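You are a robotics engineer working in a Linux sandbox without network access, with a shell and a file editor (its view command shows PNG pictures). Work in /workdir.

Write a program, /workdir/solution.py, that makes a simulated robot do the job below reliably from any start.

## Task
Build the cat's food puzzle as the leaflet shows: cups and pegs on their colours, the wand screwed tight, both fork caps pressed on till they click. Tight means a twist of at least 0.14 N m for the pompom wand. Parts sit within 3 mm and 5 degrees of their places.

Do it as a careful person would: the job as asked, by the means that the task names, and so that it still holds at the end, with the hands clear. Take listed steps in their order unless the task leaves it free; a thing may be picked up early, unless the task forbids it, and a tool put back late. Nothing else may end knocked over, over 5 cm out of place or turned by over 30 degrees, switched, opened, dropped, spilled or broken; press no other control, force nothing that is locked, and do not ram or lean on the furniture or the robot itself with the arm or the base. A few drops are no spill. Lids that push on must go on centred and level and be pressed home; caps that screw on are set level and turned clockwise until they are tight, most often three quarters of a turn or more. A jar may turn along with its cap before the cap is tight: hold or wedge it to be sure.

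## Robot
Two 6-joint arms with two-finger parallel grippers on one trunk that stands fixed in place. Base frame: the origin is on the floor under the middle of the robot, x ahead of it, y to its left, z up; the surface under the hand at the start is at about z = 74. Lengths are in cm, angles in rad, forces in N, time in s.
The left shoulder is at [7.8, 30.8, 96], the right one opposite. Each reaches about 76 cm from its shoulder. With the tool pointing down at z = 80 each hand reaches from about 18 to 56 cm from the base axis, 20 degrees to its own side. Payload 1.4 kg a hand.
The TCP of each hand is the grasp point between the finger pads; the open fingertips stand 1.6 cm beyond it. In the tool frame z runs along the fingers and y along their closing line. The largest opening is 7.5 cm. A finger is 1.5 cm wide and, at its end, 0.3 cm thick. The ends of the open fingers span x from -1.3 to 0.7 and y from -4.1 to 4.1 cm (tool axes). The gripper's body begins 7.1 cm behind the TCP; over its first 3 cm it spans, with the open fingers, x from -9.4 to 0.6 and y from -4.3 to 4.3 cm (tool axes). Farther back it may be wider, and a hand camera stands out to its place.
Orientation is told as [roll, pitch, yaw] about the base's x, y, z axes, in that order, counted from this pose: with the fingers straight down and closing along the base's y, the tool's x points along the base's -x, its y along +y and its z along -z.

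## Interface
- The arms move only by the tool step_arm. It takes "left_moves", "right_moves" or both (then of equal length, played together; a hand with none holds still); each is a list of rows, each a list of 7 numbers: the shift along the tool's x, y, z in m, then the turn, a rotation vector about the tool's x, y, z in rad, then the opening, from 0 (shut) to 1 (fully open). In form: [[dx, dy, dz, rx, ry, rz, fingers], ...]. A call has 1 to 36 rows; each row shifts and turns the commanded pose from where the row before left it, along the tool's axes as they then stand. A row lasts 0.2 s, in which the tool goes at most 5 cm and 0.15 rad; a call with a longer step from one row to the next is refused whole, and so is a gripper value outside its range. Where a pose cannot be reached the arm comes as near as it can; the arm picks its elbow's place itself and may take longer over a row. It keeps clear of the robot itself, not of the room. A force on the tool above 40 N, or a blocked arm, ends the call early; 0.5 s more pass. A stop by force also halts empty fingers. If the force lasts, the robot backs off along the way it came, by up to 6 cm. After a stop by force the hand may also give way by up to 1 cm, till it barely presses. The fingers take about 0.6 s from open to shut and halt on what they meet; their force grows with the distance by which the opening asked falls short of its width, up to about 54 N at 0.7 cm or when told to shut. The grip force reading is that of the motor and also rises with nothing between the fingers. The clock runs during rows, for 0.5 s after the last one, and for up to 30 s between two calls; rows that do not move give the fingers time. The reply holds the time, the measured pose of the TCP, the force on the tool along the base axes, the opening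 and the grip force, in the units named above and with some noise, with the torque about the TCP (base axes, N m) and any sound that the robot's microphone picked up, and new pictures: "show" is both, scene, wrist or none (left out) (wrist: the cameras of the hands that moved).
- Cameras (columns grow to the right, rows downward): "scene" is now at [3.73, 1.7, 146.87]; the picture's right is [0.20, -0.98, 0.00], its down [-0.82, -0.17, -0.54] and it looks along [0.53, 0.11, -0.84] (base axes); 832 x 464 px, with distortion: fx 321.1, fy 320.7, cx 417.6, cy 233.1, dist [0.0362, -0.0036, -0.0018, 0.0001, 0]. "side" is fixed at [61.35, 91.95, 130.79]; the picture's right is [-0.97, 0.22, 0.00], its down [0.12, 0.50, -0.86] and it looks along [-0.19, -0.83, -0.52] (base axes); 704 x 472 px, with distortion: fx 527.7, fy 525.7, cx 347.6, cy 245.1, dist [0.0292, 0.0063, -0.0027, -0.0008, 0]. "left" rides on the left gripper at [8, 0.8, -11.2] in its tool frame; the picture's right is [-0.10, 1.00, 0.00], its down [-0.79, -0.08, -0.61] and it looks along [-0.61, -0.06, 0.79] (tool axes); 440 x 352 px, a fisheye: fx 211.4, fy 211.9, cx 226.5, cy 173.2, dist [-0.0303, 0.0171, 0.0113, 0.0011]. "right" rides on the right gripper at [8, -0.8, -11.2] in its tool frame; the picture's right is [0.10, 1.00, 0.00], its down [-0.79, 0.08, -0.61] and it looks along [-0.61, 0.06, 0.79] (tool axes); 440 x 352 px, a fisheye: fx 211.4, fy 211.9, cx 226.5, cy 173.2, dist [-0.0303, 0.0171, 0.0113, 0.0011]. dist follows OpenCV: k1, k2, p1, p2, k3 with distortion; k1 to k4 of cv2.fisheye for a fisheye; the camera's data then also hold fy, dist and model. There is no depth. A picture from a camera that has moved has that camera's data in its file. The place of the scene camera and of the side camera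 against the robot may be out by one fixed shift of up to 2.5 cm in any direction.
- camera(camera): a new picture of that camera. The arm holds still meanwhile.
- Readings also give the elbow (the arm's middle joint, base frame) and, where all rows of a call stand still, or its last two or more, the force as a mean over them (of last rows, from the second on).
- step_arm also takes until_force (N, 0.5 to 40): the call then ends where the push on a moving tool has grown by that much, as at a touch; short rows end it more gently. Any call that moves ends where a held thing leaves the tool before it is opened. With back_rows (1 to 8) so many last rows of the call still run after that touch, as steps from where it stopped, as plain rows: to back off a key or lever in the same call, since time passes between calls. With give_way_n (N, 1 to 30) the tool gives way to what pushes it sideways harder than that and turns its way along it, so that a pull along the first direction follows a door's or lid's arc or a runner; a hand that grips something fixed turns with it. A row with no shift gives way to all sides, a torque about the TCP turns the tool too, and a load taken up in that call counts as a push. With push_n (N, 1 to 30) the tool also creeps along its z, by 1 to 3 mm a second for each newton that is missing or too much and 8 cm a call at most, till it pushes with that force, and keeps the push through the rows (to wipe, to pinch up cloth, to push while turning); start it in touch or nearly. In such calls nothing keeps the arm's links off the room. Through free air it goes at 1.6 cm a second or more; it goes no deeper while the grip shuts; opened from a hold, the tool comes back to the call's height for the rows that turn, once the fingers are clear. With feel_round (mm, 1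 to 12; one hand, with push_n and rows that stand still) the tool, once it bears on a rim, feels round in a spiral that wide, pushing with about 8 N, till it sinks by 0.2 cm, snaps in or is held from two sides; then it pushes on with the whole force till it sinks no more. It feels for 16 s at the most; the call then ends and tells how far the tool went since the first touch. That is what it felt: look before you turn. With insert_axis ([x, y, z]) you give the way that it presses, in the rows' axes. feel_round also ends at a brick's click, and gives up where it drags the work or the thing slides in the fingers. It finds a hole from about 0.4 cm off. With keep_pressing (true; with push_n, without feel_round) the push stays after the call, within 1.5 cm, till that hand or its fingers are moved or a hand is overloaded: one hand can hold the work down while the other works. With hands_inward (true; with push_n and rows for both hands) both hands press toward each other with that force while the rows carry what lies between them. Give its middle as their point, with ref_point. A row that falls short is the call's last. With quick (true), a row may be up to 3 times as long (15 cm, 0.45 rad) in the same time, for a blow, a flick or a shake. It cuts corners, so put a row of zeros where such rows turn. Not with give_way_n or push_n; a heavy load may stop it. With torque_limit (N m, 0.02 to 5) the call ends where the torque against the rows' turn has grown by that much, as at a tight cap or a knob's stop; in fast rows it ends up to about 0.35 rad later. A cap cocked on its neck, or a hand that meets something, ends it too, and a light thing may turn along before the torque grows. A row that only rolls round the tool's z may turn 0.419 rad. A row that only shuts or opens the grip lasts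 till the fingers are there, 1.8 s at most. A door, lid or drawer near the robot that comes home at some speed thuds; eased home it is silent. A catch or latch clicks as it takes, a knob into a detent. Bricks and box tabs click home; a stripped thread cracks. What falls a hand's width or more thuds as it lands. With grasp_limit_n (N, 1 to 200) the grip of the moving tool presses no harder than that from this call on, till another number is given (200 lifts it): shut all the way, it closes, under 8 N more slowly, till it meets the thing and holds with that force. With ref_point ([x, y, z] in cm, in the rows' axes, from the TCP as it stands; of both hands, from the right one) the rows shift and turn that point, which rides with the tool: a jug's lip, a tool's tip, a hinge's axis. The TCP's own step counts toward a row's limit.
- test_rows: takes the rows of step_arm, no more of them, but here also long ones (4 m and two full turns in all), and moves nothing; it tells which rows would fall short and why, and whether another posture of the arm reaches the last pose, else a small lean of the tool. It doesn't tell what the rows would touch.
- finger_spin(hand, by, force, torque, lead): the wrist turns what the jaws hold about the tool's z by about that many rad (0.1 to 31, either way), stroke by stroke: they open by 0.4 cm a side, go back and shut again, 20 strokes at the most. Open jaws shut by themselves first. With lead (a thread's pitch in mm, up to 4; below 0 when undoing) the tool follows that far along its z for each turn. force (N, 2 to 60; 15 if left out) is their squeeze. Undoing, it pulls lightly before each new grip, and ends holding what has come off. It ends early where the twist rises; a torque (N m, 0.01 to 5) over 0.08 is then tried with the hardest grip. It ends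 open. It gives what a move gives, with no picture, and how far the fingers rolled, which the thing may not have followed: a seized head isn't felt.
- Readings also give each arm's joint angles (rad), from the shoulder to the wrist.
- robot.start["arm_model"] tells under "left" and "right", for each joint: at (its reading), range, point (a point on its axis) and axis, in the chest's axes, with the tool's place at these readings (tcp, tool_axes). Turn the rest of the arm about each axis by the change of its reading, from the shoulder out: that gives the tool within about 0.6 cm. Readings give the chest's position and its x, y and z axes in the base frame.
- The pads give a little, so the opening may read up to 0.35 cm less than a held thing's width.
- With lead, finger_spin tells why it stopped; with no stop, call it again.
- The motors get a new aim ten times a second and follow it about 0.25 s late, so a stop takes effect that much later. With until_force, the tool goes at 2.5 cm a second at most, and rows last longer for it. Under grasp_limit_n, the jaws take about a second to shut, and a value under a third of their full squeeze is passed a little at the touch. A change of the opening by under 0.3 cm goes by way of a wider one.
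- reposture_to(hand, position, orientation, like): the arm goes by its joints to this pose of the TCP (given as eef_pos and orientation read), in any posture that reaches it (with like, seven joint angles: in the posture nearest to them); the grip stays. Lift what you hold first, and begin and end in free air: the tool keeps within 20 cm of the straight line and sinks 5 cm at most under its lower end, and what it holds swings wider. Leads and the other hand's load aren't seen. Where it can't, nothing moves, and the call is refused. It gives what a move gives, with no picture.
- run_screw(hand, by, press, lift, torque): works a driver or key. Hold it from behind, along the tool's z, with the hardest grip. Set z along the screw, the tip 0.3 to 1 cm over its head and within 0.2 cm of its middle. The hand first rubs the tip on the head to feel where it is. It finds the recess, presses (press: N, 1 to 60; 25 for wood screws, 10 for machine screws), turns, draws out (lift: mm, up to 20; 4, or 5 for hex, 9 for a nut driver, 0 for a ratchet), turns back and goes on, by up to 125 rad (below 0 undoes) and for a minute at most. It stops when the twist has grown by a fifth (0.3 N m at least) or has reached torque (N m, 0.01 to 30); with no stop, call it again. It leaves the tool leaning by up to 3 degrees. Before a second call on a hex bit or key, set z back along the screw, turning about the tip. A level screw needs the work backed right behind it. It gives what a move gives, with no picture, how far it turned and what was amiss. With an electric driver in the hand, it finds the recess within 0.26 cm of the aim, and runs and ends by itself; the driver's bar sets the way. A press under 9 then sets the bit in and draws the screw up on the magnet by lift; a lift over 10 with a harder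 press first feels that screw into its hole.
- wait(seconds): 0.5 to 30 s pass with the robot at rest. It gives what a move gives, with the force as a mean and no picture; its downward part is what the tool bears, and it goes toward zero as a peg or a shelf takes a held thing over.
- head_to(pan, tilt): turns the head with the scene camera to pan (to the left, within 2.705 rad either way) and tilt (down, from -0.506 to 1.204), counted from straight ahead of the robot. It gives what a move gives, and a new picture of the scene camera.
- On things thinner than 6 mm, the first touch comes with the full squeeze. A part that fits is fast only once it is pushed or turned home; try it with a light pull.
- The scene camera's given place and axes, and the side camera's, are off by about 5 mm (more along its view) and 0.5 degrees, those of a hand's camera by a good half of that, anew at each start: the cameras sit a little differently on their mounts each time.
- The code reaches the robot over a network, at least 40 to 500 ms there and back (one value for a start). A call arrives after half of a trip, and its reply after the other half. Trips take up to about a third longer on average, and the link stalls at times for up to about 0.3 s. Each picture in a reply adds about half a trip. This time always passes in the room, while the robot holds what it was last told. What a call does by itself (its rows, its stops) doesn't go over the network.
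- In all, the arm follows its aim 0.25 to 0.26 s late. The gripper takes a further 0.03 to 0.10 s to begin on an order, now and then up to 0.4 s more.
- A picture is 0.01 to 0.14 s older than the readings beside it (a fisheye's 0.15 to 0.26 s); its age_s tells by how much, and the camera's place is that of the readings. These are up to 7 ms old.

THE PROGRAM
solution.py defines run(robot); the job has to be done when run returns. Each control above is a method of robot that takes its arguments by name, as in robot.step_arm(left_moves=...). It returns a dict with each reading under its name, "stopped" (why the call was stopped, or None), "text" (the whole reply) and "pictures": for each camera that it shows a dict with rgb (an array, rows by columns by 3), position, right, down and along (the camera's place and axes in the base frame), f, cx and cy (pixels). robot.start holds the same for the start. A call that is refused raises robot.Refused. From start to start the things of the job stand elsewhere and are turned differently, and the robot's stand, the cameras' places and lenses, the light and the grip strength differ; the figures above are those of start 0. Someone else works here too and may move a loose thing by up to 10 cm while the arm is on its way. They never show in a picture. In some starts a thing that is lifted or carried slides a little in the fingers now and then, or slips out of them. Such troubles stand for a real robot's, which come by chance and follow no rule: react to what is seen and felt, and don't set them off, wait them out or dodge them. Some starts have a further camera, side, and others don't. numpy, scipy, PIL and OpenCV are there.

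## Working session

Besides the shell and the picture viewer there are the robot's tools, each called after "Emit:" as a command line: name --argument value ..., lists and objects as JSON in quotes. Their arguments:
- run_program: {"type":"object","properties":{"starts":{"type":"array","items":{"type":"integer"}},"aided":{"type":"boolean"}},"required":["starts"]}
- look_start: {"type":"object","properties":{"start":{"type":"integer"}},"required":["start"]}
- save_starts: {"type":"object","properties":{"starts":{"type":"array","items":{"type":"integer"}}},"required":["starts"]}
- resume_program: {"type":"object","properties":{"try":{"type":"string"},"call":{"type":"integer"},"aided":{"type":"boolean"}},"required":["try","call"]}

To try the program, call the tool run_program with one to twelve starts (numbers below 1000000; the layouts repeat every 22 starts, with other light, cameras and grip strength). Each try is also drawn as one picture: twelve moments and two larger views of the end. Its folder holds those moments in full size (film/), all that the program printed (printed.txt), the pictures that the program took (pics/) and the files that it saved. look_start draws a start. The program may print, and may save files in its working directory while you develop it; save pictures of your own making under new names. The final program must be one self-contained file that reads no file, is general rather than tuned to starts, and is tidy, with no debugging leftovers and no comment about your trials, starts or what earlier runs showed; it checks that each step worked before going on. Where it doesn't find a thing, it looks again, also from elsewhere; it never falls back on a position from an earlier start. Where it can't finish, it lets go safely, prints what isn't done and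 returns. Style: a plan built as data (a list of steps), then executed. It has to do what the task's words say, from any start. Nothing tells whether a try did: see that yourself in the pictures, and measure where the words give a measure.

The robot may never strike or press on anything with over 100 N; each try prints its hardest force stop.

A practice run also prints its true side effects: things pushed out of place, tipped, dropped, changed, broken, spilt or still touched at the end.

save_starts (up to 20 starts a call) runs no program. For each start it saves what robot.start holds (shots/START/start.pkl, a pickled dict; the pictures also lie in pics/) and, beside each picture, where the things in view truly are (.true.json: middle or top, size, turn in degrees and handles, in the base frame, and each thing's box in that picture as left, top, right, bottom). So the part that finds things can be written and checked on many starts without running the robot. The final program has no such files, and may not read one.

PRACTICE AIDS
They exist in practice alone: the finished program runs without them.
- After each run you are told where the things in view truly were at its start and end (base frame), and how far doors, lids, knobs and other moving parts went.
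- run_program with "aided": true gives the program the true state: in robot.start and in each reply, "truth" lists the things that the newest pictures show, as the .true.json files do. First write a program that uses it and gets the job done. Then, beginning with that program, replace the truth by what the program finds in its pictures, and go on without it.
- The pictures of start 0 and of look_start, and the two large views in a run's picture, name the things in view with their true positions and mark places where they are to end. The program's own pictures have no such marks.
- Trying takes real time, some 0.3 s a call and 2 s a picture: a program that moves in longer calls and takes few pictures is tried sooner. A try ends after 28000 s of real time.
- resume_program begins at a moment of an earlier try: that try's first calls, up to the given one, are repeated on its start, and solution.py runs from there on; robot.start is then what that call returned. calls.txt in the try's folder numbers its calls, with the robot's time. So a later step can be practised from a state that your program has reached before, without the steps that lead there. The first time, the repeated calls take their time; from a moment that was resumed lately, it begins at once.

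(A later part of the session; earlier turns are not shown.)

View /workdir/v/a.png

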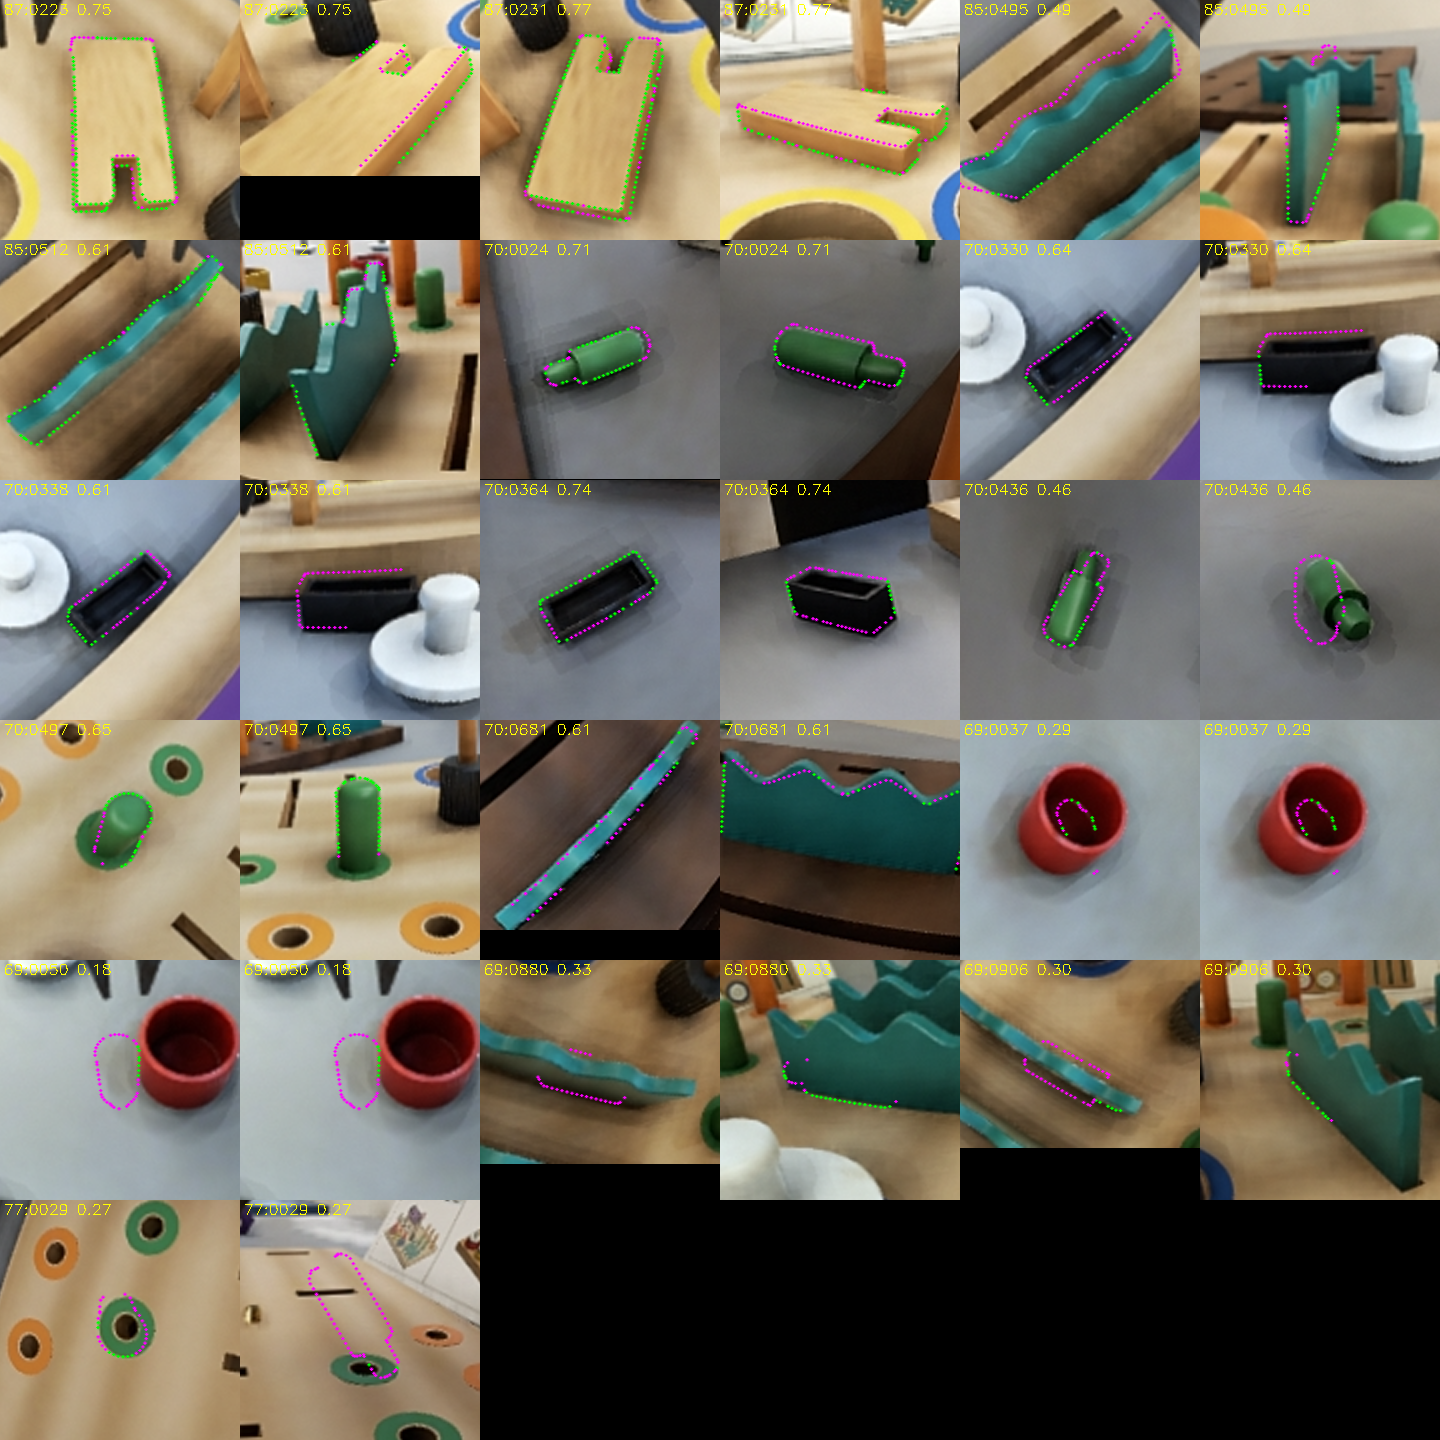

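```bash
cd /workdir && wc -l src/*
```

```text
   173 src/a_geometry.py
   223 src/b_shapes.py
   254 src/c_vision.py
   137 src/d_world.py
   206 src/e_find.py
   547 src/f_plan.py
   346 src/g_arm.py
   181 src/h_cell.py
   424 src/i_skills.py
   205 src/j_main.py
  2696 total
```

```bash
cd /workdir && cat src/j_main.py
```

```text
# ----------------------------------------------------------------------------- the plan


@dataclass(eq=False)
class Place:
    """Where a part belongs on the board, how deep it goes in there, and the ways it may come in."""
    kind: str
    local: np.ndarray
    depth: float
    ways: tuple = ((),)
    colour: str = None

    def seats(self, board):
        return [Seat(self.local, board, self.depth, via=way) for way in self.ways]

    def takes(self, part):
        return part.kind == self.kind and self.colour in (None, part.colour)


@dataclass
class Step:
    """One step of the leaflet, with the skill that fastens its parts and the steps that it builds on."""
    name: str
    fasten: object
    places: list
    needs: tuple = ()


PLAN = [
    Step("wand", screw_on, [Place("wand", at(*STUD, BOARD_TOP), 0.7, [WAND_WAY])]),
    Step("forks", press_in, [Place("fork", at(*p, SUNK), 1.2) for p in FORK_SLOTS[::-1]]),
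    Step("drum", press_in, [Place("drum", at(*np.mean(FORK_SLOTS, 0), SUNK + 5.95), 1.9)], ("forks",)),
    Step("caps", clip_on, [Place("cap", at(*p, SUNK + 7.4 - CAP_SINKS), CAP_SINKS, [hook.poses(CAP_SINKS) for hook in cap_hooks(outward)])
                           for p, outward in zip(FORK_SLOTS, (-1, 1))], ("drum",)),
    Step("pegs", press_in, [Place(kind, at(*p, SUNK), 1.2)
                            for kind, colour in (("short peg", "green"), ("tall peg", "orange")) for p in PEG_HOLES[colour]]),
    Step("fences", press_in, [Place("fence", at(*p, SUNK), 1.2) for p in FENCE_SLOTS]),
    Step("cups", press_in, [Place("cup", at(*p, SUNK), 1.2, colour=colour) for colour, p in CUP_WELLS.items()]),
    Step("lids", press_in, [Place("lid", at(*p, SUNK + 2.3), 0.7) for p in CUP_WELLS.values()], ("cups",)),
]


def open_places(world, step):
    return [place for place in step.places if all(part.fitted is not place for part in world.parts)]


def bring_board_near(cell):
    """Draws the empty board to where the arms can work on it, if it doesn't lie there."""
    world = cell.world
    jobs = [(place.kind, place.seats(world.board)) for step in PLAN for place in step.places
            if place.kind in ("wand", "fork", "drum", "cap", "fence")]
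    for _ in range(3):
        drag = best_drag(world, jobs)
        if drag is None:
            break
        try:
            drag_board(cell, *drag)
        except Trouble as trouble:
            recover(cell, trouble)


def cramped_first(world, places):
    """The places in the order to fill them: first those that would be hard to get at once the others are filled."""
    def cramp(place):
        others = [Thing(p.kind, SHAPES[p.kind], "wood", world.board.T @ p.local) for p in places if p is not place]
        grasps, things = GRASPS[place.kind], [t for t in world.obstacles() if t.carrier is not None or t not in world.parts] + others
        return min(Choice(world, side, place.kind, seat, grasps, things).best([g.cost for g in grasps])[0]
                   for side in SIDE for seat in place.seats(world.board))

    return sorted(places, key=lambda place: -max(2.0, cramp(place))) if len(places) > 1 else places


def next_carry(cell, places):
    """Chooses a place, a part for it and the first leg of its way there."""
    world, options = cell.world, [(np.inf, None, None, None)]
    planners = ((3.0, functools.partial(route, carries=(1,))), (6.5, route), (11.0, route_by_hand_over))
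    for place in cramped_first(world, places):
        pairs = [(part, seat) for part in world.parts if place.takes(part) and not part.fitted and part.T is not None
                 for seat in place.seats(world.board) if is_free(world, seat, part)]
        for enough, planner in planners:
            for part, seat in pairs:
                cost, legs = planner(world, part, seat, cell.shunned)
                if legs:
                    options.append((cost, place, part, legs[0]))
            if min(cost for cost, *_ in options) < enough:
                return min(options, key=lambda entry: entry[0])[1:]
    return min(options, key=lambda entry: entry[0])[1:]


def destination(world, arm, seats):
    """The best of the seats for the part as it sits in the fingers, and the part's turn in it; nothing if none will do."""
    part, grasp, options = arm.held, Grasp(inv(arm.grip), arm.width, LET_GO), [(np.inf, None)]
    for seat in seats:
        choice = Choice(world, arm.side, part.kind, seat, [grasp], world.obstacles(without=[part]))
        cost, _, s = choice.best()
        options.append((cost + seat.cost, (seat, inv(seat.T) @ choice.variants[s])))
    return min(options, key=lambda entry: entry[0])[1]


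def put_down(world, arm, seats):
    """Brings the held part to the best of the seats. In a place of the plan, it is fastened."""
    part, (seat, turn) = arm.held, destination(world, arm, seats)
    place, skill = next(((place, step.fasten) for step in PLAN for place in step.places
                         if place.takes(part) and np.array_equal(place.local, seat.local)), (None, press_in if seat.depth else set_down))
    skill(arm, seat, turn)
    part.fitted = place
    let_go(world, arm, seat, turn)


def recover(cell, trouble, wanted=()):
    """Draws the hands back and takes stock."""
    print("trouble:", trouble)
    if not isinstance(trouble, Changed):
        try:
            for arm in cell.arms.values():
                if clearance(arm.balls(arm.tool()), arm.obstacles()) < 1.0:
                    arm.rise(4)
            if not cell.loaded_arm():
                cell.review(wanted)
        except Trouble as more:
            print("trouble:", more)


def empty_hands(cell, wanted):
    """Puts down whatever a hand still holds, at last just anyhow."""
    for attempt in range(6):
        world, arm = cell.world, cell.loaded_arm()
        if arm is None:
            break
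        try:
            seats = [seat for seat in resting_places(world, arm.held) if attempt < 2 or not seat.depth]
            if attempt < 4 and destination(world, arm, seats):
                put_down(world, arm, seats)
            else:
                shed(world, arm)
            cell.review(wanted)
        except Trouble as trouble:
            recover(cell, trouble, wanted)


def carry(cell, part, leg, seats):
    """Picks a part up and brings it to one of the seats, minding how it slides in the fingers on the way."""
    world, arm, handed = cell.world, cell.arms[leg.side], leg.handed
    pick(cell, part, leg)
    for _ in range(5):
        with contextlib.suppress(Changed):
            if not handed and not destination(world, arm, seats):
                spares = resting_places(world, part)
                handed = not destination(world, arm, spares)
                seats = spares
            if handed:
                seats, arm, handed = [hand_over(world, arm, seats)], arm.partner, False
            else:
                return put_down(world, arm, seats)


def carry_out(cell, step):
    """Brings the step's parts to their places, one carry after the other."""
    world, mishaps, wanted = cell.world, 0, {place.kind for place in step.places}
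    for _ in range(4 + 5 * len(step.places)):
        empty_hands(cell, wanted)
        places = open_places(world, step)
        if not places or mishaps > 7 or cell.loaded_arm():
            break
        place, part, leg = next_carry(cell, places)
        try:
            if leg is None:
                mishaps += 3
                raise Trouble(f"no way to get at a part for the {step.name}")
            carry(cell, part, leg, place.seats(world.board) if leg.seat.local is place.local else [leg.seat])
            if part.fitted:
                mishaps, cell.shunned = 0, []
        except Trouble as trouble:
            mishaps += 1
            if cell.loaded_arm():
                cell.shunned.append((leg.side, leg.grasp))
            recover(cell, trouble, wanted)
    empty_hands(cell, wanted)


def build(cell):
    """Takes the steps in their order, looks the work over, and makes good what is amiss."""
    for _ in range(2):
        for step in PLAN:
            if not any(open_places(cell.world, other) for other in PLAN if other.name in step.needs):
                carry_out(cell, step)
        with contextlib.suppress(Trouble):
            cell.inspect()
        if all(part.fitted for part in cell.world.parts):
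            break
        cell.shunned = []
        recover(cell, Trouble("not every part is in its place"), KINDS)


def run(robot):
    cell = Cell(robot)
    try:
        cell.survey()
        bring_board_near(cell)
        build(cell)
        cell.park()
    except (Trouble, robot.Refused) as trouble:
        print("giving up:", trouble)
    missing = [step.name for step in PLAN if open_places(cell.world, step)]
    print("not done: " + ", ".join(missing) if missing else "the puzzle is built")
```

```bash
cd /workdir && cat src/i_skills.py
```

```text
# ----------------------------------------------------------------------------- taking and putting


def headroom(part, tool):
    """How far the hand must withdraw from a grasp for the fingertips to be well above the part."""
    return max(2.0, (apply(part.T, part.shape.corners) - tool[:3, 3]).dot(way_out(tool)).max() + 1.7) + 1.0


def on_stud(world, kind, T):
    """Whether this is the wand, standing on its stud. It may then be fast, and must not be lifted."""
    return kind == "wand" and upright(T) and norm(T[:3, 3] - apply(world.board.T, (*STUD, BOARD_TOP))) < 0.8


def spot(world, view, part):
    """Finds a part anew in a picture from just above it."""
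    was, turns = part.T, part.kind not in ROUND or not upright(part.T)
    spread = level_freedom(0.7, 0.12 * turns, 0.15) if part.carrier is None else level_freedom(0.05, 0.005 * turns)
    score, T = best_pose([view], part, world.things(), [was], spread, 400, pivot=part.shape.middle)
    if score < (0.35 if part.carrier is None else 0.15):
        score, T = find_standing(view, part, world.things(), was[:3, 3]) if upright(was) else (0, None)
        if score < 0.65:
            world.lose(part, was)
            raise Trouble(f"the {part.kind} is not where it was")
        part.put(T)
        raise Changed(f"the {part.kind} lies elsewhere")
    part.put(T, part.carrier)
    moved = between(was, T)
    if norm(moved[3:]) > 1.0 or norm(moved[:3]) > 12 * DEG:
        raise Changed(f"the {part.kind} lies a little otherwise")


def reach_in(arm, T, back):
    """Brings the open fingers round something, starting so far back."""
    arm.move(nudged(arm.target(), between(arm.where(), shifted(T, back))), pace=2.0)
    arm.settle(shifted(T, back), 0.15)
    if arm.move(nudged(arm.target(), between(arm.where(), T)), pace=0.6, until_force=11):
        arm.move(shifted(arm.target(), back), pace=1.0)
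        raise Trouble("the fingers met something on their way")
    arm.settle(T, 0.12)


def shut_on(arm, part, grasp, turn, askew=0.13):
    """Shuts the fingers on a part; returns whether they hold it as they should. They may stay wider than the part by askew."""
    arm.move(opening=0, still=1, grasp_limit_n=SQUEEZE.get(part.kind, FULL_SQUEEZE))
    if not max(0.3, grasp.width - grasp.slack) < arm.width < grasp.width + askew:
        arm.move(opening=grasp.width + grasp.play, still=2)
        return False
    tool = arm.where()
    arm.held, arm.watched, arm.across = part, False, turn[:3, :3] @ grasp.across
    arm.grip = inv(tool) @ gripped(tool, part.T, arm.across)
    arm.show_load()
    return True


def pick(cell, part, leg):
    world, arm, grasp = cell.world, cell.arms[leg.side], leg.grasp
    G = leg.turn @ grasp.G
    cell.shunned.append((arm.side, grasp))
    back = headroom(part, part.T @ G) * way_out(part.T @ G)
    above = shifted(part.T @ G, back)
    above = arm.way_up(above, above[2, 3] + part.middle[2] + 8 - apply(above, LENS)[2])[-1]
    arm.travel(above, opening=grasp.width + grasp.play, look=True)
    views = [arm.look(part.carrier, search=True)]
    spot(world, views[0], part)
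    reach_in(arm, part.T @ G, back)
    views.append(arm.look())
    loose = 1.0 if part.carrier is None else 0.25
    fit(views, part, world.things(), level_freedom(0.25, 0.002 if part.kind in ROUND and upright(part.T) else 0.03, 0.12) * loose)
    part.put(part.T, part.carrier)
    arm.settle(part.T @ G, 0.2)
    if not shut_on(arm, part, grasp, leg.turn):
        arm.move(shifted(arm.target(), back), pace=1.0)
        world.lose(part, part.T)
        raise Trouble(f"the fingers did not shut on the {part.kind}")
    if not on_stud(world, part.kind, arm.load()) and arm.rise(3.2, pace=0.7):
        raise Trouble(f"the {part.kind} did not come free")
    cell.shunned.pop()


def hand_over(world, giver, seats):
    """Passes the held part to the other hand, which can bring it to one of the seats. Returns that seat."""
    part, taker = giver.held, giver.partner
    meeting = best_meeting(world, part, giver.side, [(0.0, Grasp(inv(giver.grip), giver.width, LET_GO))], seats)[2]
    if meeting is None:
        raise Trouble(f"the {part.kind} can't be handed over")
    G, planned, grasp = meeting.turn @ meeting.grasp.G, giver.grip, meeting.grasp
    giver.travel(meeting.T @ inv(planned))
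    taker.travel(meeting.T @ G @ at(0, 0, -6), opening=grasp.width + grasp.play + 0.6, look=True)
    giver.watched = True
    giver.look_at_load(giver.both_views(None))
    giver.watched = False
    slide = between(planned, giver.grip)
    if norm(slide[3:]) > 0.8 or norm(slide[:3]) > 12 * DEG:
        raise Changed(f"the {part.kind} slid in the fingers")
    reach_in(taker, part.T @ G @ at(0, 0, -3), -2 * (part.T @ G)[:3, 2])
    fit([taker.look()], part, world.things(), np.diag([0.01] * 3 + [0.15] * 3))
    reach_in(taker, part.T @ G, -3 * (part.T @ G)[:3, 2])
    if not shut_on(taker, part, grasp, meeting.turn, 0.5):
        taker.move(taker.target() @ at(0, 0, -6), pace=1.0)
        raise Trouble(f"the other hand did not get hold of the {part.kind}")
    giver.held = None
    giver.move(opening=giver.width + 1.3, still=2)
    giver.move(giver.target() @ at(0, 0, -5), pace=1.0)
    giver.park()
    return meeting.seat


def hover(arm, seat, turn, lead=None):
    """Brings the held part to where it enters its seat, by sight: straight above it, or at the pose lead in the seat's frame.

    The grip is first measured higher up, clear of the seat's edges."""
    def entry():
        return seat.entry(turn) if lead is None else seat.T @ lead @ turn

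    planned = arm.grip
    arm.travel(raised(entry(), 2.5) @ inv(planned))
    if seat.depth or arm.held.kind in SLENDER:
        arm.ask_to_watch(*[entry()] + [seat.T @ turn] * (lead is not None))
    for first, within in ((True, 0.2), (False, 0.07))[:2 if seat.depth else 1]:
        arm.look_at_load(arm.both_views(seat.carrier, search=first), may_slide=first)
        slide = between(planned, arm.grip)
        if norm(slide[3:]) > 0.7 or norm(slide[:3]) > 6 * DEG:
            raise Changed(f"the {arm.held.kind} slid in the fingers")
        if arm.settle(entry(), within) > 0.55:
            raise Trouble(f"the {arm.held.kind} can't be brought over its place")


def let_go(world, arm, seat, turn):
    """Opens the fingers, withdraws them and looks whether the part has stayed."""
    part = arm.held
    arm.ease()
    arm.move(opening=arm.width + LET_GO + 0.1, still=2)
    T = seat.T @ turn
    if seat.carrier is None:
        T = shifted(T, (arm.load() - T)[:3, 3] * (1, 1, 0))
    arm.held = None
    part.put(T, seat.carrier)
    out = headroom(part, arm.where()) * way_out(arm.where())
    if out[2] < 0.98 * norm(out):
        arm.move(shifted(arm.target(), out / 2), pace=1.0)
    arm.rise(out[2], look=True)
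    if not still_there(world, arm.both_views(seat.carrier), part):
        world.lose(part, T)
        raise Trouble(f"the {part.kind} did not stay in its place")


def press_home(arm, home, force):
    """Presses the held part straight down, wherever it stands and turned like home, until it sinks no more."""
    for _ in range(5):
        was = arm.load()
        T = pose(home[:3, :3], was[:3, 3] - 0.3 * UP)
        arm.bear((T, -force * UP, T[:3, 3]))
        if arm.force[2] > 0.7 * force and ((was - arm.load())[2, 3] < 0.15 or (arm.load() - home)[2, 3] < -0.1):
            break


def shed(world, arm):
    """Lets go of the held part just above the table, however it sits in the fingers."""
    part, options = arm.held, []
    for (spot_, _), tilt in itertools.product(free_spots(world, part), (0, 20, 40)):
        T = pose(tool_axes(math.atan2(*(spot_ - arm_base(arm.side)[:2])[::-1]), tilt * DEG), (*spot_, 90))
        T = raised(T, 0.2 - clearance(arm.balls(T), [], 99))
        if arm.room(T) > 1 and clearance(arm.balls(T, spread=2), arm.obstacles(), floor=0) > 1.5:
            options.append((abs(spot_[1]) + tilt, T))
    if not options:
        raise Trouble(f"there is nowhere to put the {part.kind}")
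    arm.travel(min(options, key=lambda entry: entry[0])[1], pace=2.0)
    arm.held = None
    arm.move(opening=arm.width + 2, still=3)
    arm.rise(9)
    world.lose(part, part.T)


def set_down(arm, seat, turn):
    """Puts the held part on the table."""
    hover(arm, seat, turn)
    press_home(arm, seat.T @ turn, 2.0)


def has_sunk(arm, seat, proud):
    """Whether the readings tell that the held part is past the rim of its seat."""
    return (arm.load() - seat.T)[2, 3] < max(seat.depth - 0.45, proud + 0.15)


def sink_straight(arm, seat, turn, proud):
    """Lowers the held part gently, keeping it over the middle of its seat, until it is down or something bears it."""
    free = arm.lag()[2]
    for _ in range(9):
        miss = between(arm.load(), seat.T @ turn)
        if -miss[5] < proud + (0.0 if arm.held.kind == "drum" else 0.3) or arm.lag()[2] < free - 0.3:
            break
        step = 0.5 if has_sunk(arm, seat, proud) else 0.27
        arm.move(nudged(arm.target() @ arm.grip, np.r_[0.5 * miss[:5], -step]) @ inv(arm.grip), pace=step)


def rub_in(arm, seat, turn):
    """Rubs the held part lightly to and fro on the rim of its seat, strip by strip, until it sinks."""
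    aside, amends = unit(arm.where()[:3, 1] * (1, 1, 0)), np.zeros(3)
    for ahead, wide in ((0, 0.55), (0, -0.7), (0.15, 0.75), (-0.15, -0.8), (0.28, 0.9), (-0.28, -0.9)):
        middle = shifted(seat.T @ turn, ahead * np.cross(aside, UP))
        miss = (middle - arm.load())[:3, 3]
        amends += (0.7 * miss - 0.3 * aside * (miss @ aside)) * (1, 1, 0)
        middle = shifted(middle, amends - (miss[2] + 0.05) * UP)
        way = [nudged(middle, np.r_[DEG * math.sin(phase / 2) * UP, wide * math.sin(phase) * aside]) for phase in np.arange(1, 13) * math.pi / 3]
        arm.bear(*[(T, -2.5 * UP, T[:3, 3]) for T in way], pace=3.0)
        if has_sunk(arm, seat, 0.0):
            break


def feel_in(arm):
    """Lets the robot feel round for the held part's seat."""
    arm.move(still=3, push_n=8, feel_round=4, insert_axis=(-UP @ arm.target()[:3, :3]).tolist())
    arm.aim, arm.adrift = arm.told, True


def hook_in(arm, seat, turn, hook):
    """Dips a corner of the held part into its seat, draws it snug against the wall there and levels the part."""
    def stage(M, draw, down):
        return seat.T @ M @ turn, seat.T[:3, :3] @ (draw * hook.pull - down * UP), apply(seat.T @ M, hook.corner)

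    def at_corner(lean, deeper):
        return hook.at(apply(inv(seat.T) @ arm.load() @ inv(turn), hook.corner) + deeper * (hook.pull - UP), lean)

    hover(arm, seat, turn, hook.poses(seat.depth)[0])
    landed = hook.at(hook.corner - hook.short + (seat.depth - 0.05) * UP)
    arm.bear(stage(landed, 0, 0), stage(raised(landed, -0.1), 0, 2.5))
    arm.bear(stage(hook.poses(seat.depth)[1], 1.8, 2.5))
    for _ in range(3):
        was = arm.load()
        arm.bear(stage(at_corner(1, 0.1), 2.0, 2.5))
        if norm((was - arm.load())[:3, 3]) < 0.12:
            break
    arm.bear(stage(at_corner(0, 0.1), 1.5, 3.0))


def fit_hooks(arm, seat, turn, hooks):
    """Those of the hooks that arm and hand have room for, the roomiest first."""
    things, options = arm.obstacles(), []
    for hook in hooks:
        tools = [seat.T @ M @ turn @ inv(arm.grip) for M in hook.poses(seat.depth)]
        spare = min(arm.room(T) for T in tools + [raised(tools[0], 3)])
        gap = clearance(np.vstack([arm.balls(T, loaded=False) for T in tools]), things, 1.0)
        if spare > 0.1 and gap > 0.05:
            options.append((min(spare, 2) / 2 + gap, hook))
    return [hook for _, hook in sorted(options, key=lambda entry: -entry[0])]


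def sits_home(arm, seat, turn, proud):
    """Whether the held part has reached the bottom of its seat. Where the readings leave doubt, new pictures decide."""
    def within(lowest, highest):
        miss = between(seat.T @ turn, arm.load())
        return lowest < miss[5] - proud < highest and norm(miss[3:5]) < 0.7 and norm(miss[:2]) < 7 * DEG

    if arm.held.kind in FEET and within(-0.5, 0.1):
        return True
    arm.look_at_load(arm.both_views(seat.carrier), may_slide=not within(-0.5, 0.25))
    return within(-0.5, 0.25)


def press_in(arm, seat, turn, proud=0.0):
    """Puts the held part into its seat and presses it home, or to proud above that."""
    kind = arm.held.kind
    for attempt in range(5):
        hover(arm, seat, turn)
        sink_straight(arm, seat, turn, proud)
        if not has_sunk(arm, seat, proud):
            if attempt == 2:
                feel_in(arm)
            elif kind != "wand":
                rub_in(arm, seat, turn)
        if kind == "wand" or has_sunk(arm, seat, proud + 0.3):
            if kind != "drum" or (arm.load() - seat.T)[2, 3] > 0.1:
                press_home(arm, seat.T @ turn, 6.0 if kind in FEET else 2.5)
            if sits_home(arm, seat, turn, proud):
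                return
        arm.ease()
        arm.rise(max(1.0, (seat.entry(turn) - arm.load())[2, 3] + 0.5), pace=0.6)
    raise Trouble(f"the {kind} does not go into its place")


# ----------------------------------------------------------------------------- the wand

TIGHT = 0.24
POMPOM = 11.5
NUT_RESTS = 0.3
WAND_WAY = (at(0, 0, 1.1), at(0, 0, 0, -25 * DEG), at(0, 0, 0, 25 * DEG))


def strokes(arm, foot, tools):
    """The longest clockwise swing round the wand that the arm has room for, given poses of the tool on the pompom."""
    things = [t for t in arm.obstacles() if t.kind != "wand"]
    swings = []
    for tool in tools:
        ends = []
        for sense in (1, -1):
            way = [turned(tool, sense * a * DEG * UP, foot) for a in range(0, 71, 5)]
            ends.append(list(itertools.takewhile(lambda T: arm.room(T) > 0.7 and clearance(arm.balls(T, False, 1.7), things) > 0.7, way)))
        swings.append(ends[0][:0:-1] + [tool] + ends[1][1:] if ends[0] or len(tools) == 1 else [])
    return max(swings, key=len)


def screw_on(arm, seat, turn):
    """Sets the wand's nut on the stud and turns it stroke by stroke until the twist is high enough."""
    if not on_stud(arm.world, arm.held.kind, arm.load()):
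        press_in(arm, seat, turn, NUT_RESTS)
    wand, foot, tool = arm.held, seat.T[:3, 3], arm.where()
    arm.ease()
    arm.partner.park()
    tool = shifted(tool, (foot - apply(arm.load(), (0, 0, POMPOM))) * (1, 1, 0))
    stroke = strokes(arm, foot, [tool])
    stroke = stroke[next(i for i, T in enumerate(stroke) if T is tool):]
    yaw = math.atan2(*(foot - arm_base(arm.side))[1::-1])
    full = strokes(arm, foot, [pose(tool_axes(yaw, t * DEG), foot + (POMPOM + 0.25) * UP) for t in (20, 30, 10, 38, 45, 52)])
    if len(full) < 5:
        full = strokes(arm, foot, [tool])
    arm.held, idle = None, []
    wand.put(seat.T @ turn, seat.carrier)
    for _ in range(70):
        stopped = arm.move(*stroke, still=2, torque_limit=1.3 * TIGHT)
        usual = np.median(idle) if idle else 0.0
        if not stopped and arm.torque[2] - usual < 0.12:
            idle.append(arm.torque[2])
        elif tighten(arm, foot, usual):
            arm.held, arm.grip = wand, inv(arm.where()) @ seat.T @ turn
            return
        if stopped or norm(arm.lag()) > 0.4:
            arm.ease()
        arm.move(opening=4.4, still=1)
        nearest = min(range(len(full)), key=lambda i: norm(between(arm.target(), full[i])[:3]))
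        stroke = full
        if arm.move(*full[nearest::-1]):
            raise Trouble("the hand was stopped at the wand")
        arm.settle(full[0], 0.15)
        arm.move(opening=0, still=1, grasp_limit_n=SQUEEZE["wand"])
        if arm.width < 2.0:
            arm.move(opening=4.4, still=1)
            arm.rise(4)
            arm.world.lose(wand, wand.T)
            raise Trouble("the wand did not stay on its stud")
    arm.move(opening=4.4, still=1)
    raise Trouble("the wand does not get tight")


def tighten(arm, foot, idle):
    """Turns on by small steps while there is room, at last with the hardest grip. Returns whether the twist stayed high."""
    twists, things = [], [t for t in arm.obstacles() if t.kind != "wand"]
    for k in range(16):
        onward = turned(arm.target(), -2 * DEG * UP, foot)
        roomy = arm.room(onward) > 0.3 and clearance(arm.balls(onward), things) > 0.4
        arm.move(*([onward] if roomy else []), still=3, grasp_limit_n=SQUEEZE["wand"] if k < 8 else FULL_SQUEEZE)
        twists.append(arm.torque[2] - idle)
        if k >= 1 and arm.width > 2.0 and (min(twists[-2:]) > TIGHT or twists[-1] > 1.5 * TIGHT):
            return True
        if k >= 4 and max(twists[-3:]) < 0.08 or k >= 2 and not roomy:
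            break
    return False


# ----------------------------------------------------------------------------- the caps

CAP_SINKS = 0.8


def cap_hooks(outward):
    """A cap dips on the side away from the drum."""
    return [Hook.of("cap", (outward, end)) for end in (-1, 1)]


def clip_on(arm, seat, turn):
    """Hooks the cap over the fork, brings both upright and presses until it clicks."""
    for attempt in range(4):
        hooks = fit_hooks(arm, seat, turn, cap_hooks(np.sign(seat.via[0][0, 3])))
        if not hooks:
            break
        arm.heard = ""
        hook_in(arm, seat, turn, hooks[attempt % len(hooks)])
        amends = np.zeros(6)
        for force in (4, 8, 12, 14, 15, 15, 17, 19):
            home = seat.T @ turn
            T = nudged(raised(home, (arm.load() - home)[2, 3] - 0.1), amends)
            arm.bear((T, -force * UP, T[:3, 3]), pace=0.7, look=force > 12)
            if force > 12:
                arm.look(seat.carrier)
            if "snap" in arm.heard or "click" in arm.heard:
                return
            miss = between(arm.load(), home)
            if force > 12 and miss[5] < -0.45:
                break
            amends += 0.7 * np.clip(miss, -np.repeat((4 * DEG, 0.5), 3), np.repeat((4 * DEG, 0.5), 3)) * (1, 1, 1, 1, 1, 0)
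        arm.ease()
        arm.rise(2.5, pace=0.6)
    raise Trouble("the cap does not click on")


# ----------------------------------------------------------------------------- the board


def drag_board(cell, side, pinch, way):
    """Pinches the board's wall at a cup well and draws the board along a way, bearing some of its weight."""
    world, arm = cell.world, cell.arms[side]
    arm.travel(raised(world.board.T @ pinch, 3.5), opening=3.6, look=True)
    arm.look(world.board, search=True)
    reach_in(arm, world.board.T @ pinch, 3.5 * UP)
    arm.move(opening=0, still=1, grasp_limit_n=FULL_SQUEEZE)
    tools, done, pull, lift = [T @ pinch for T in way], 0, 7.0, 5.0
    for _ in range(24):
        here = arm.where()[:3, 3]
        done = min(range(len(tools)), key=lambda i: norm(tools[i][:3, 3] - here))
        left = (tools[-1][:3, 3] - here) * (1, 1, 0)
        if norm(left) < 0.5 or pull > 30 or not 1.3 < arm.width < 2.4:
            break
        step = left * min(1.0, 1.5 / norm(left))
        T = pose(tools[min(done + 1, len(tools) - 1)][:3, :3], np.r_[(here + step)[:2], tools[0][2, 3]])
        if arm.move(arm.aim_to_push(T, pull * unit(left) + lift * UP, T[:3, 3]), pace=0.7):
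            break
        lift += 0.7 * np.clip(arm.force[2] + 5.0 - 12 * max(0.0, arm.where()[2, 3] - tools[0][2, 3]), -4, 4)
        pull += 2.0 * np.clip(0.8 - (arm.where()[:3, 3] - here) @ step / (step @ step), -0.5, 1)
    arm.ease()
    arm.move(opening=3.6, still=2)
    world.loosen(world.board, 0.7, 0.08, shifted(way[done], (arm.where() - tools[done])[:3, 3] * (1, 1, 0)))
    arm.rise(5)
    cell.close_view(world.board.middle, world.board)
```

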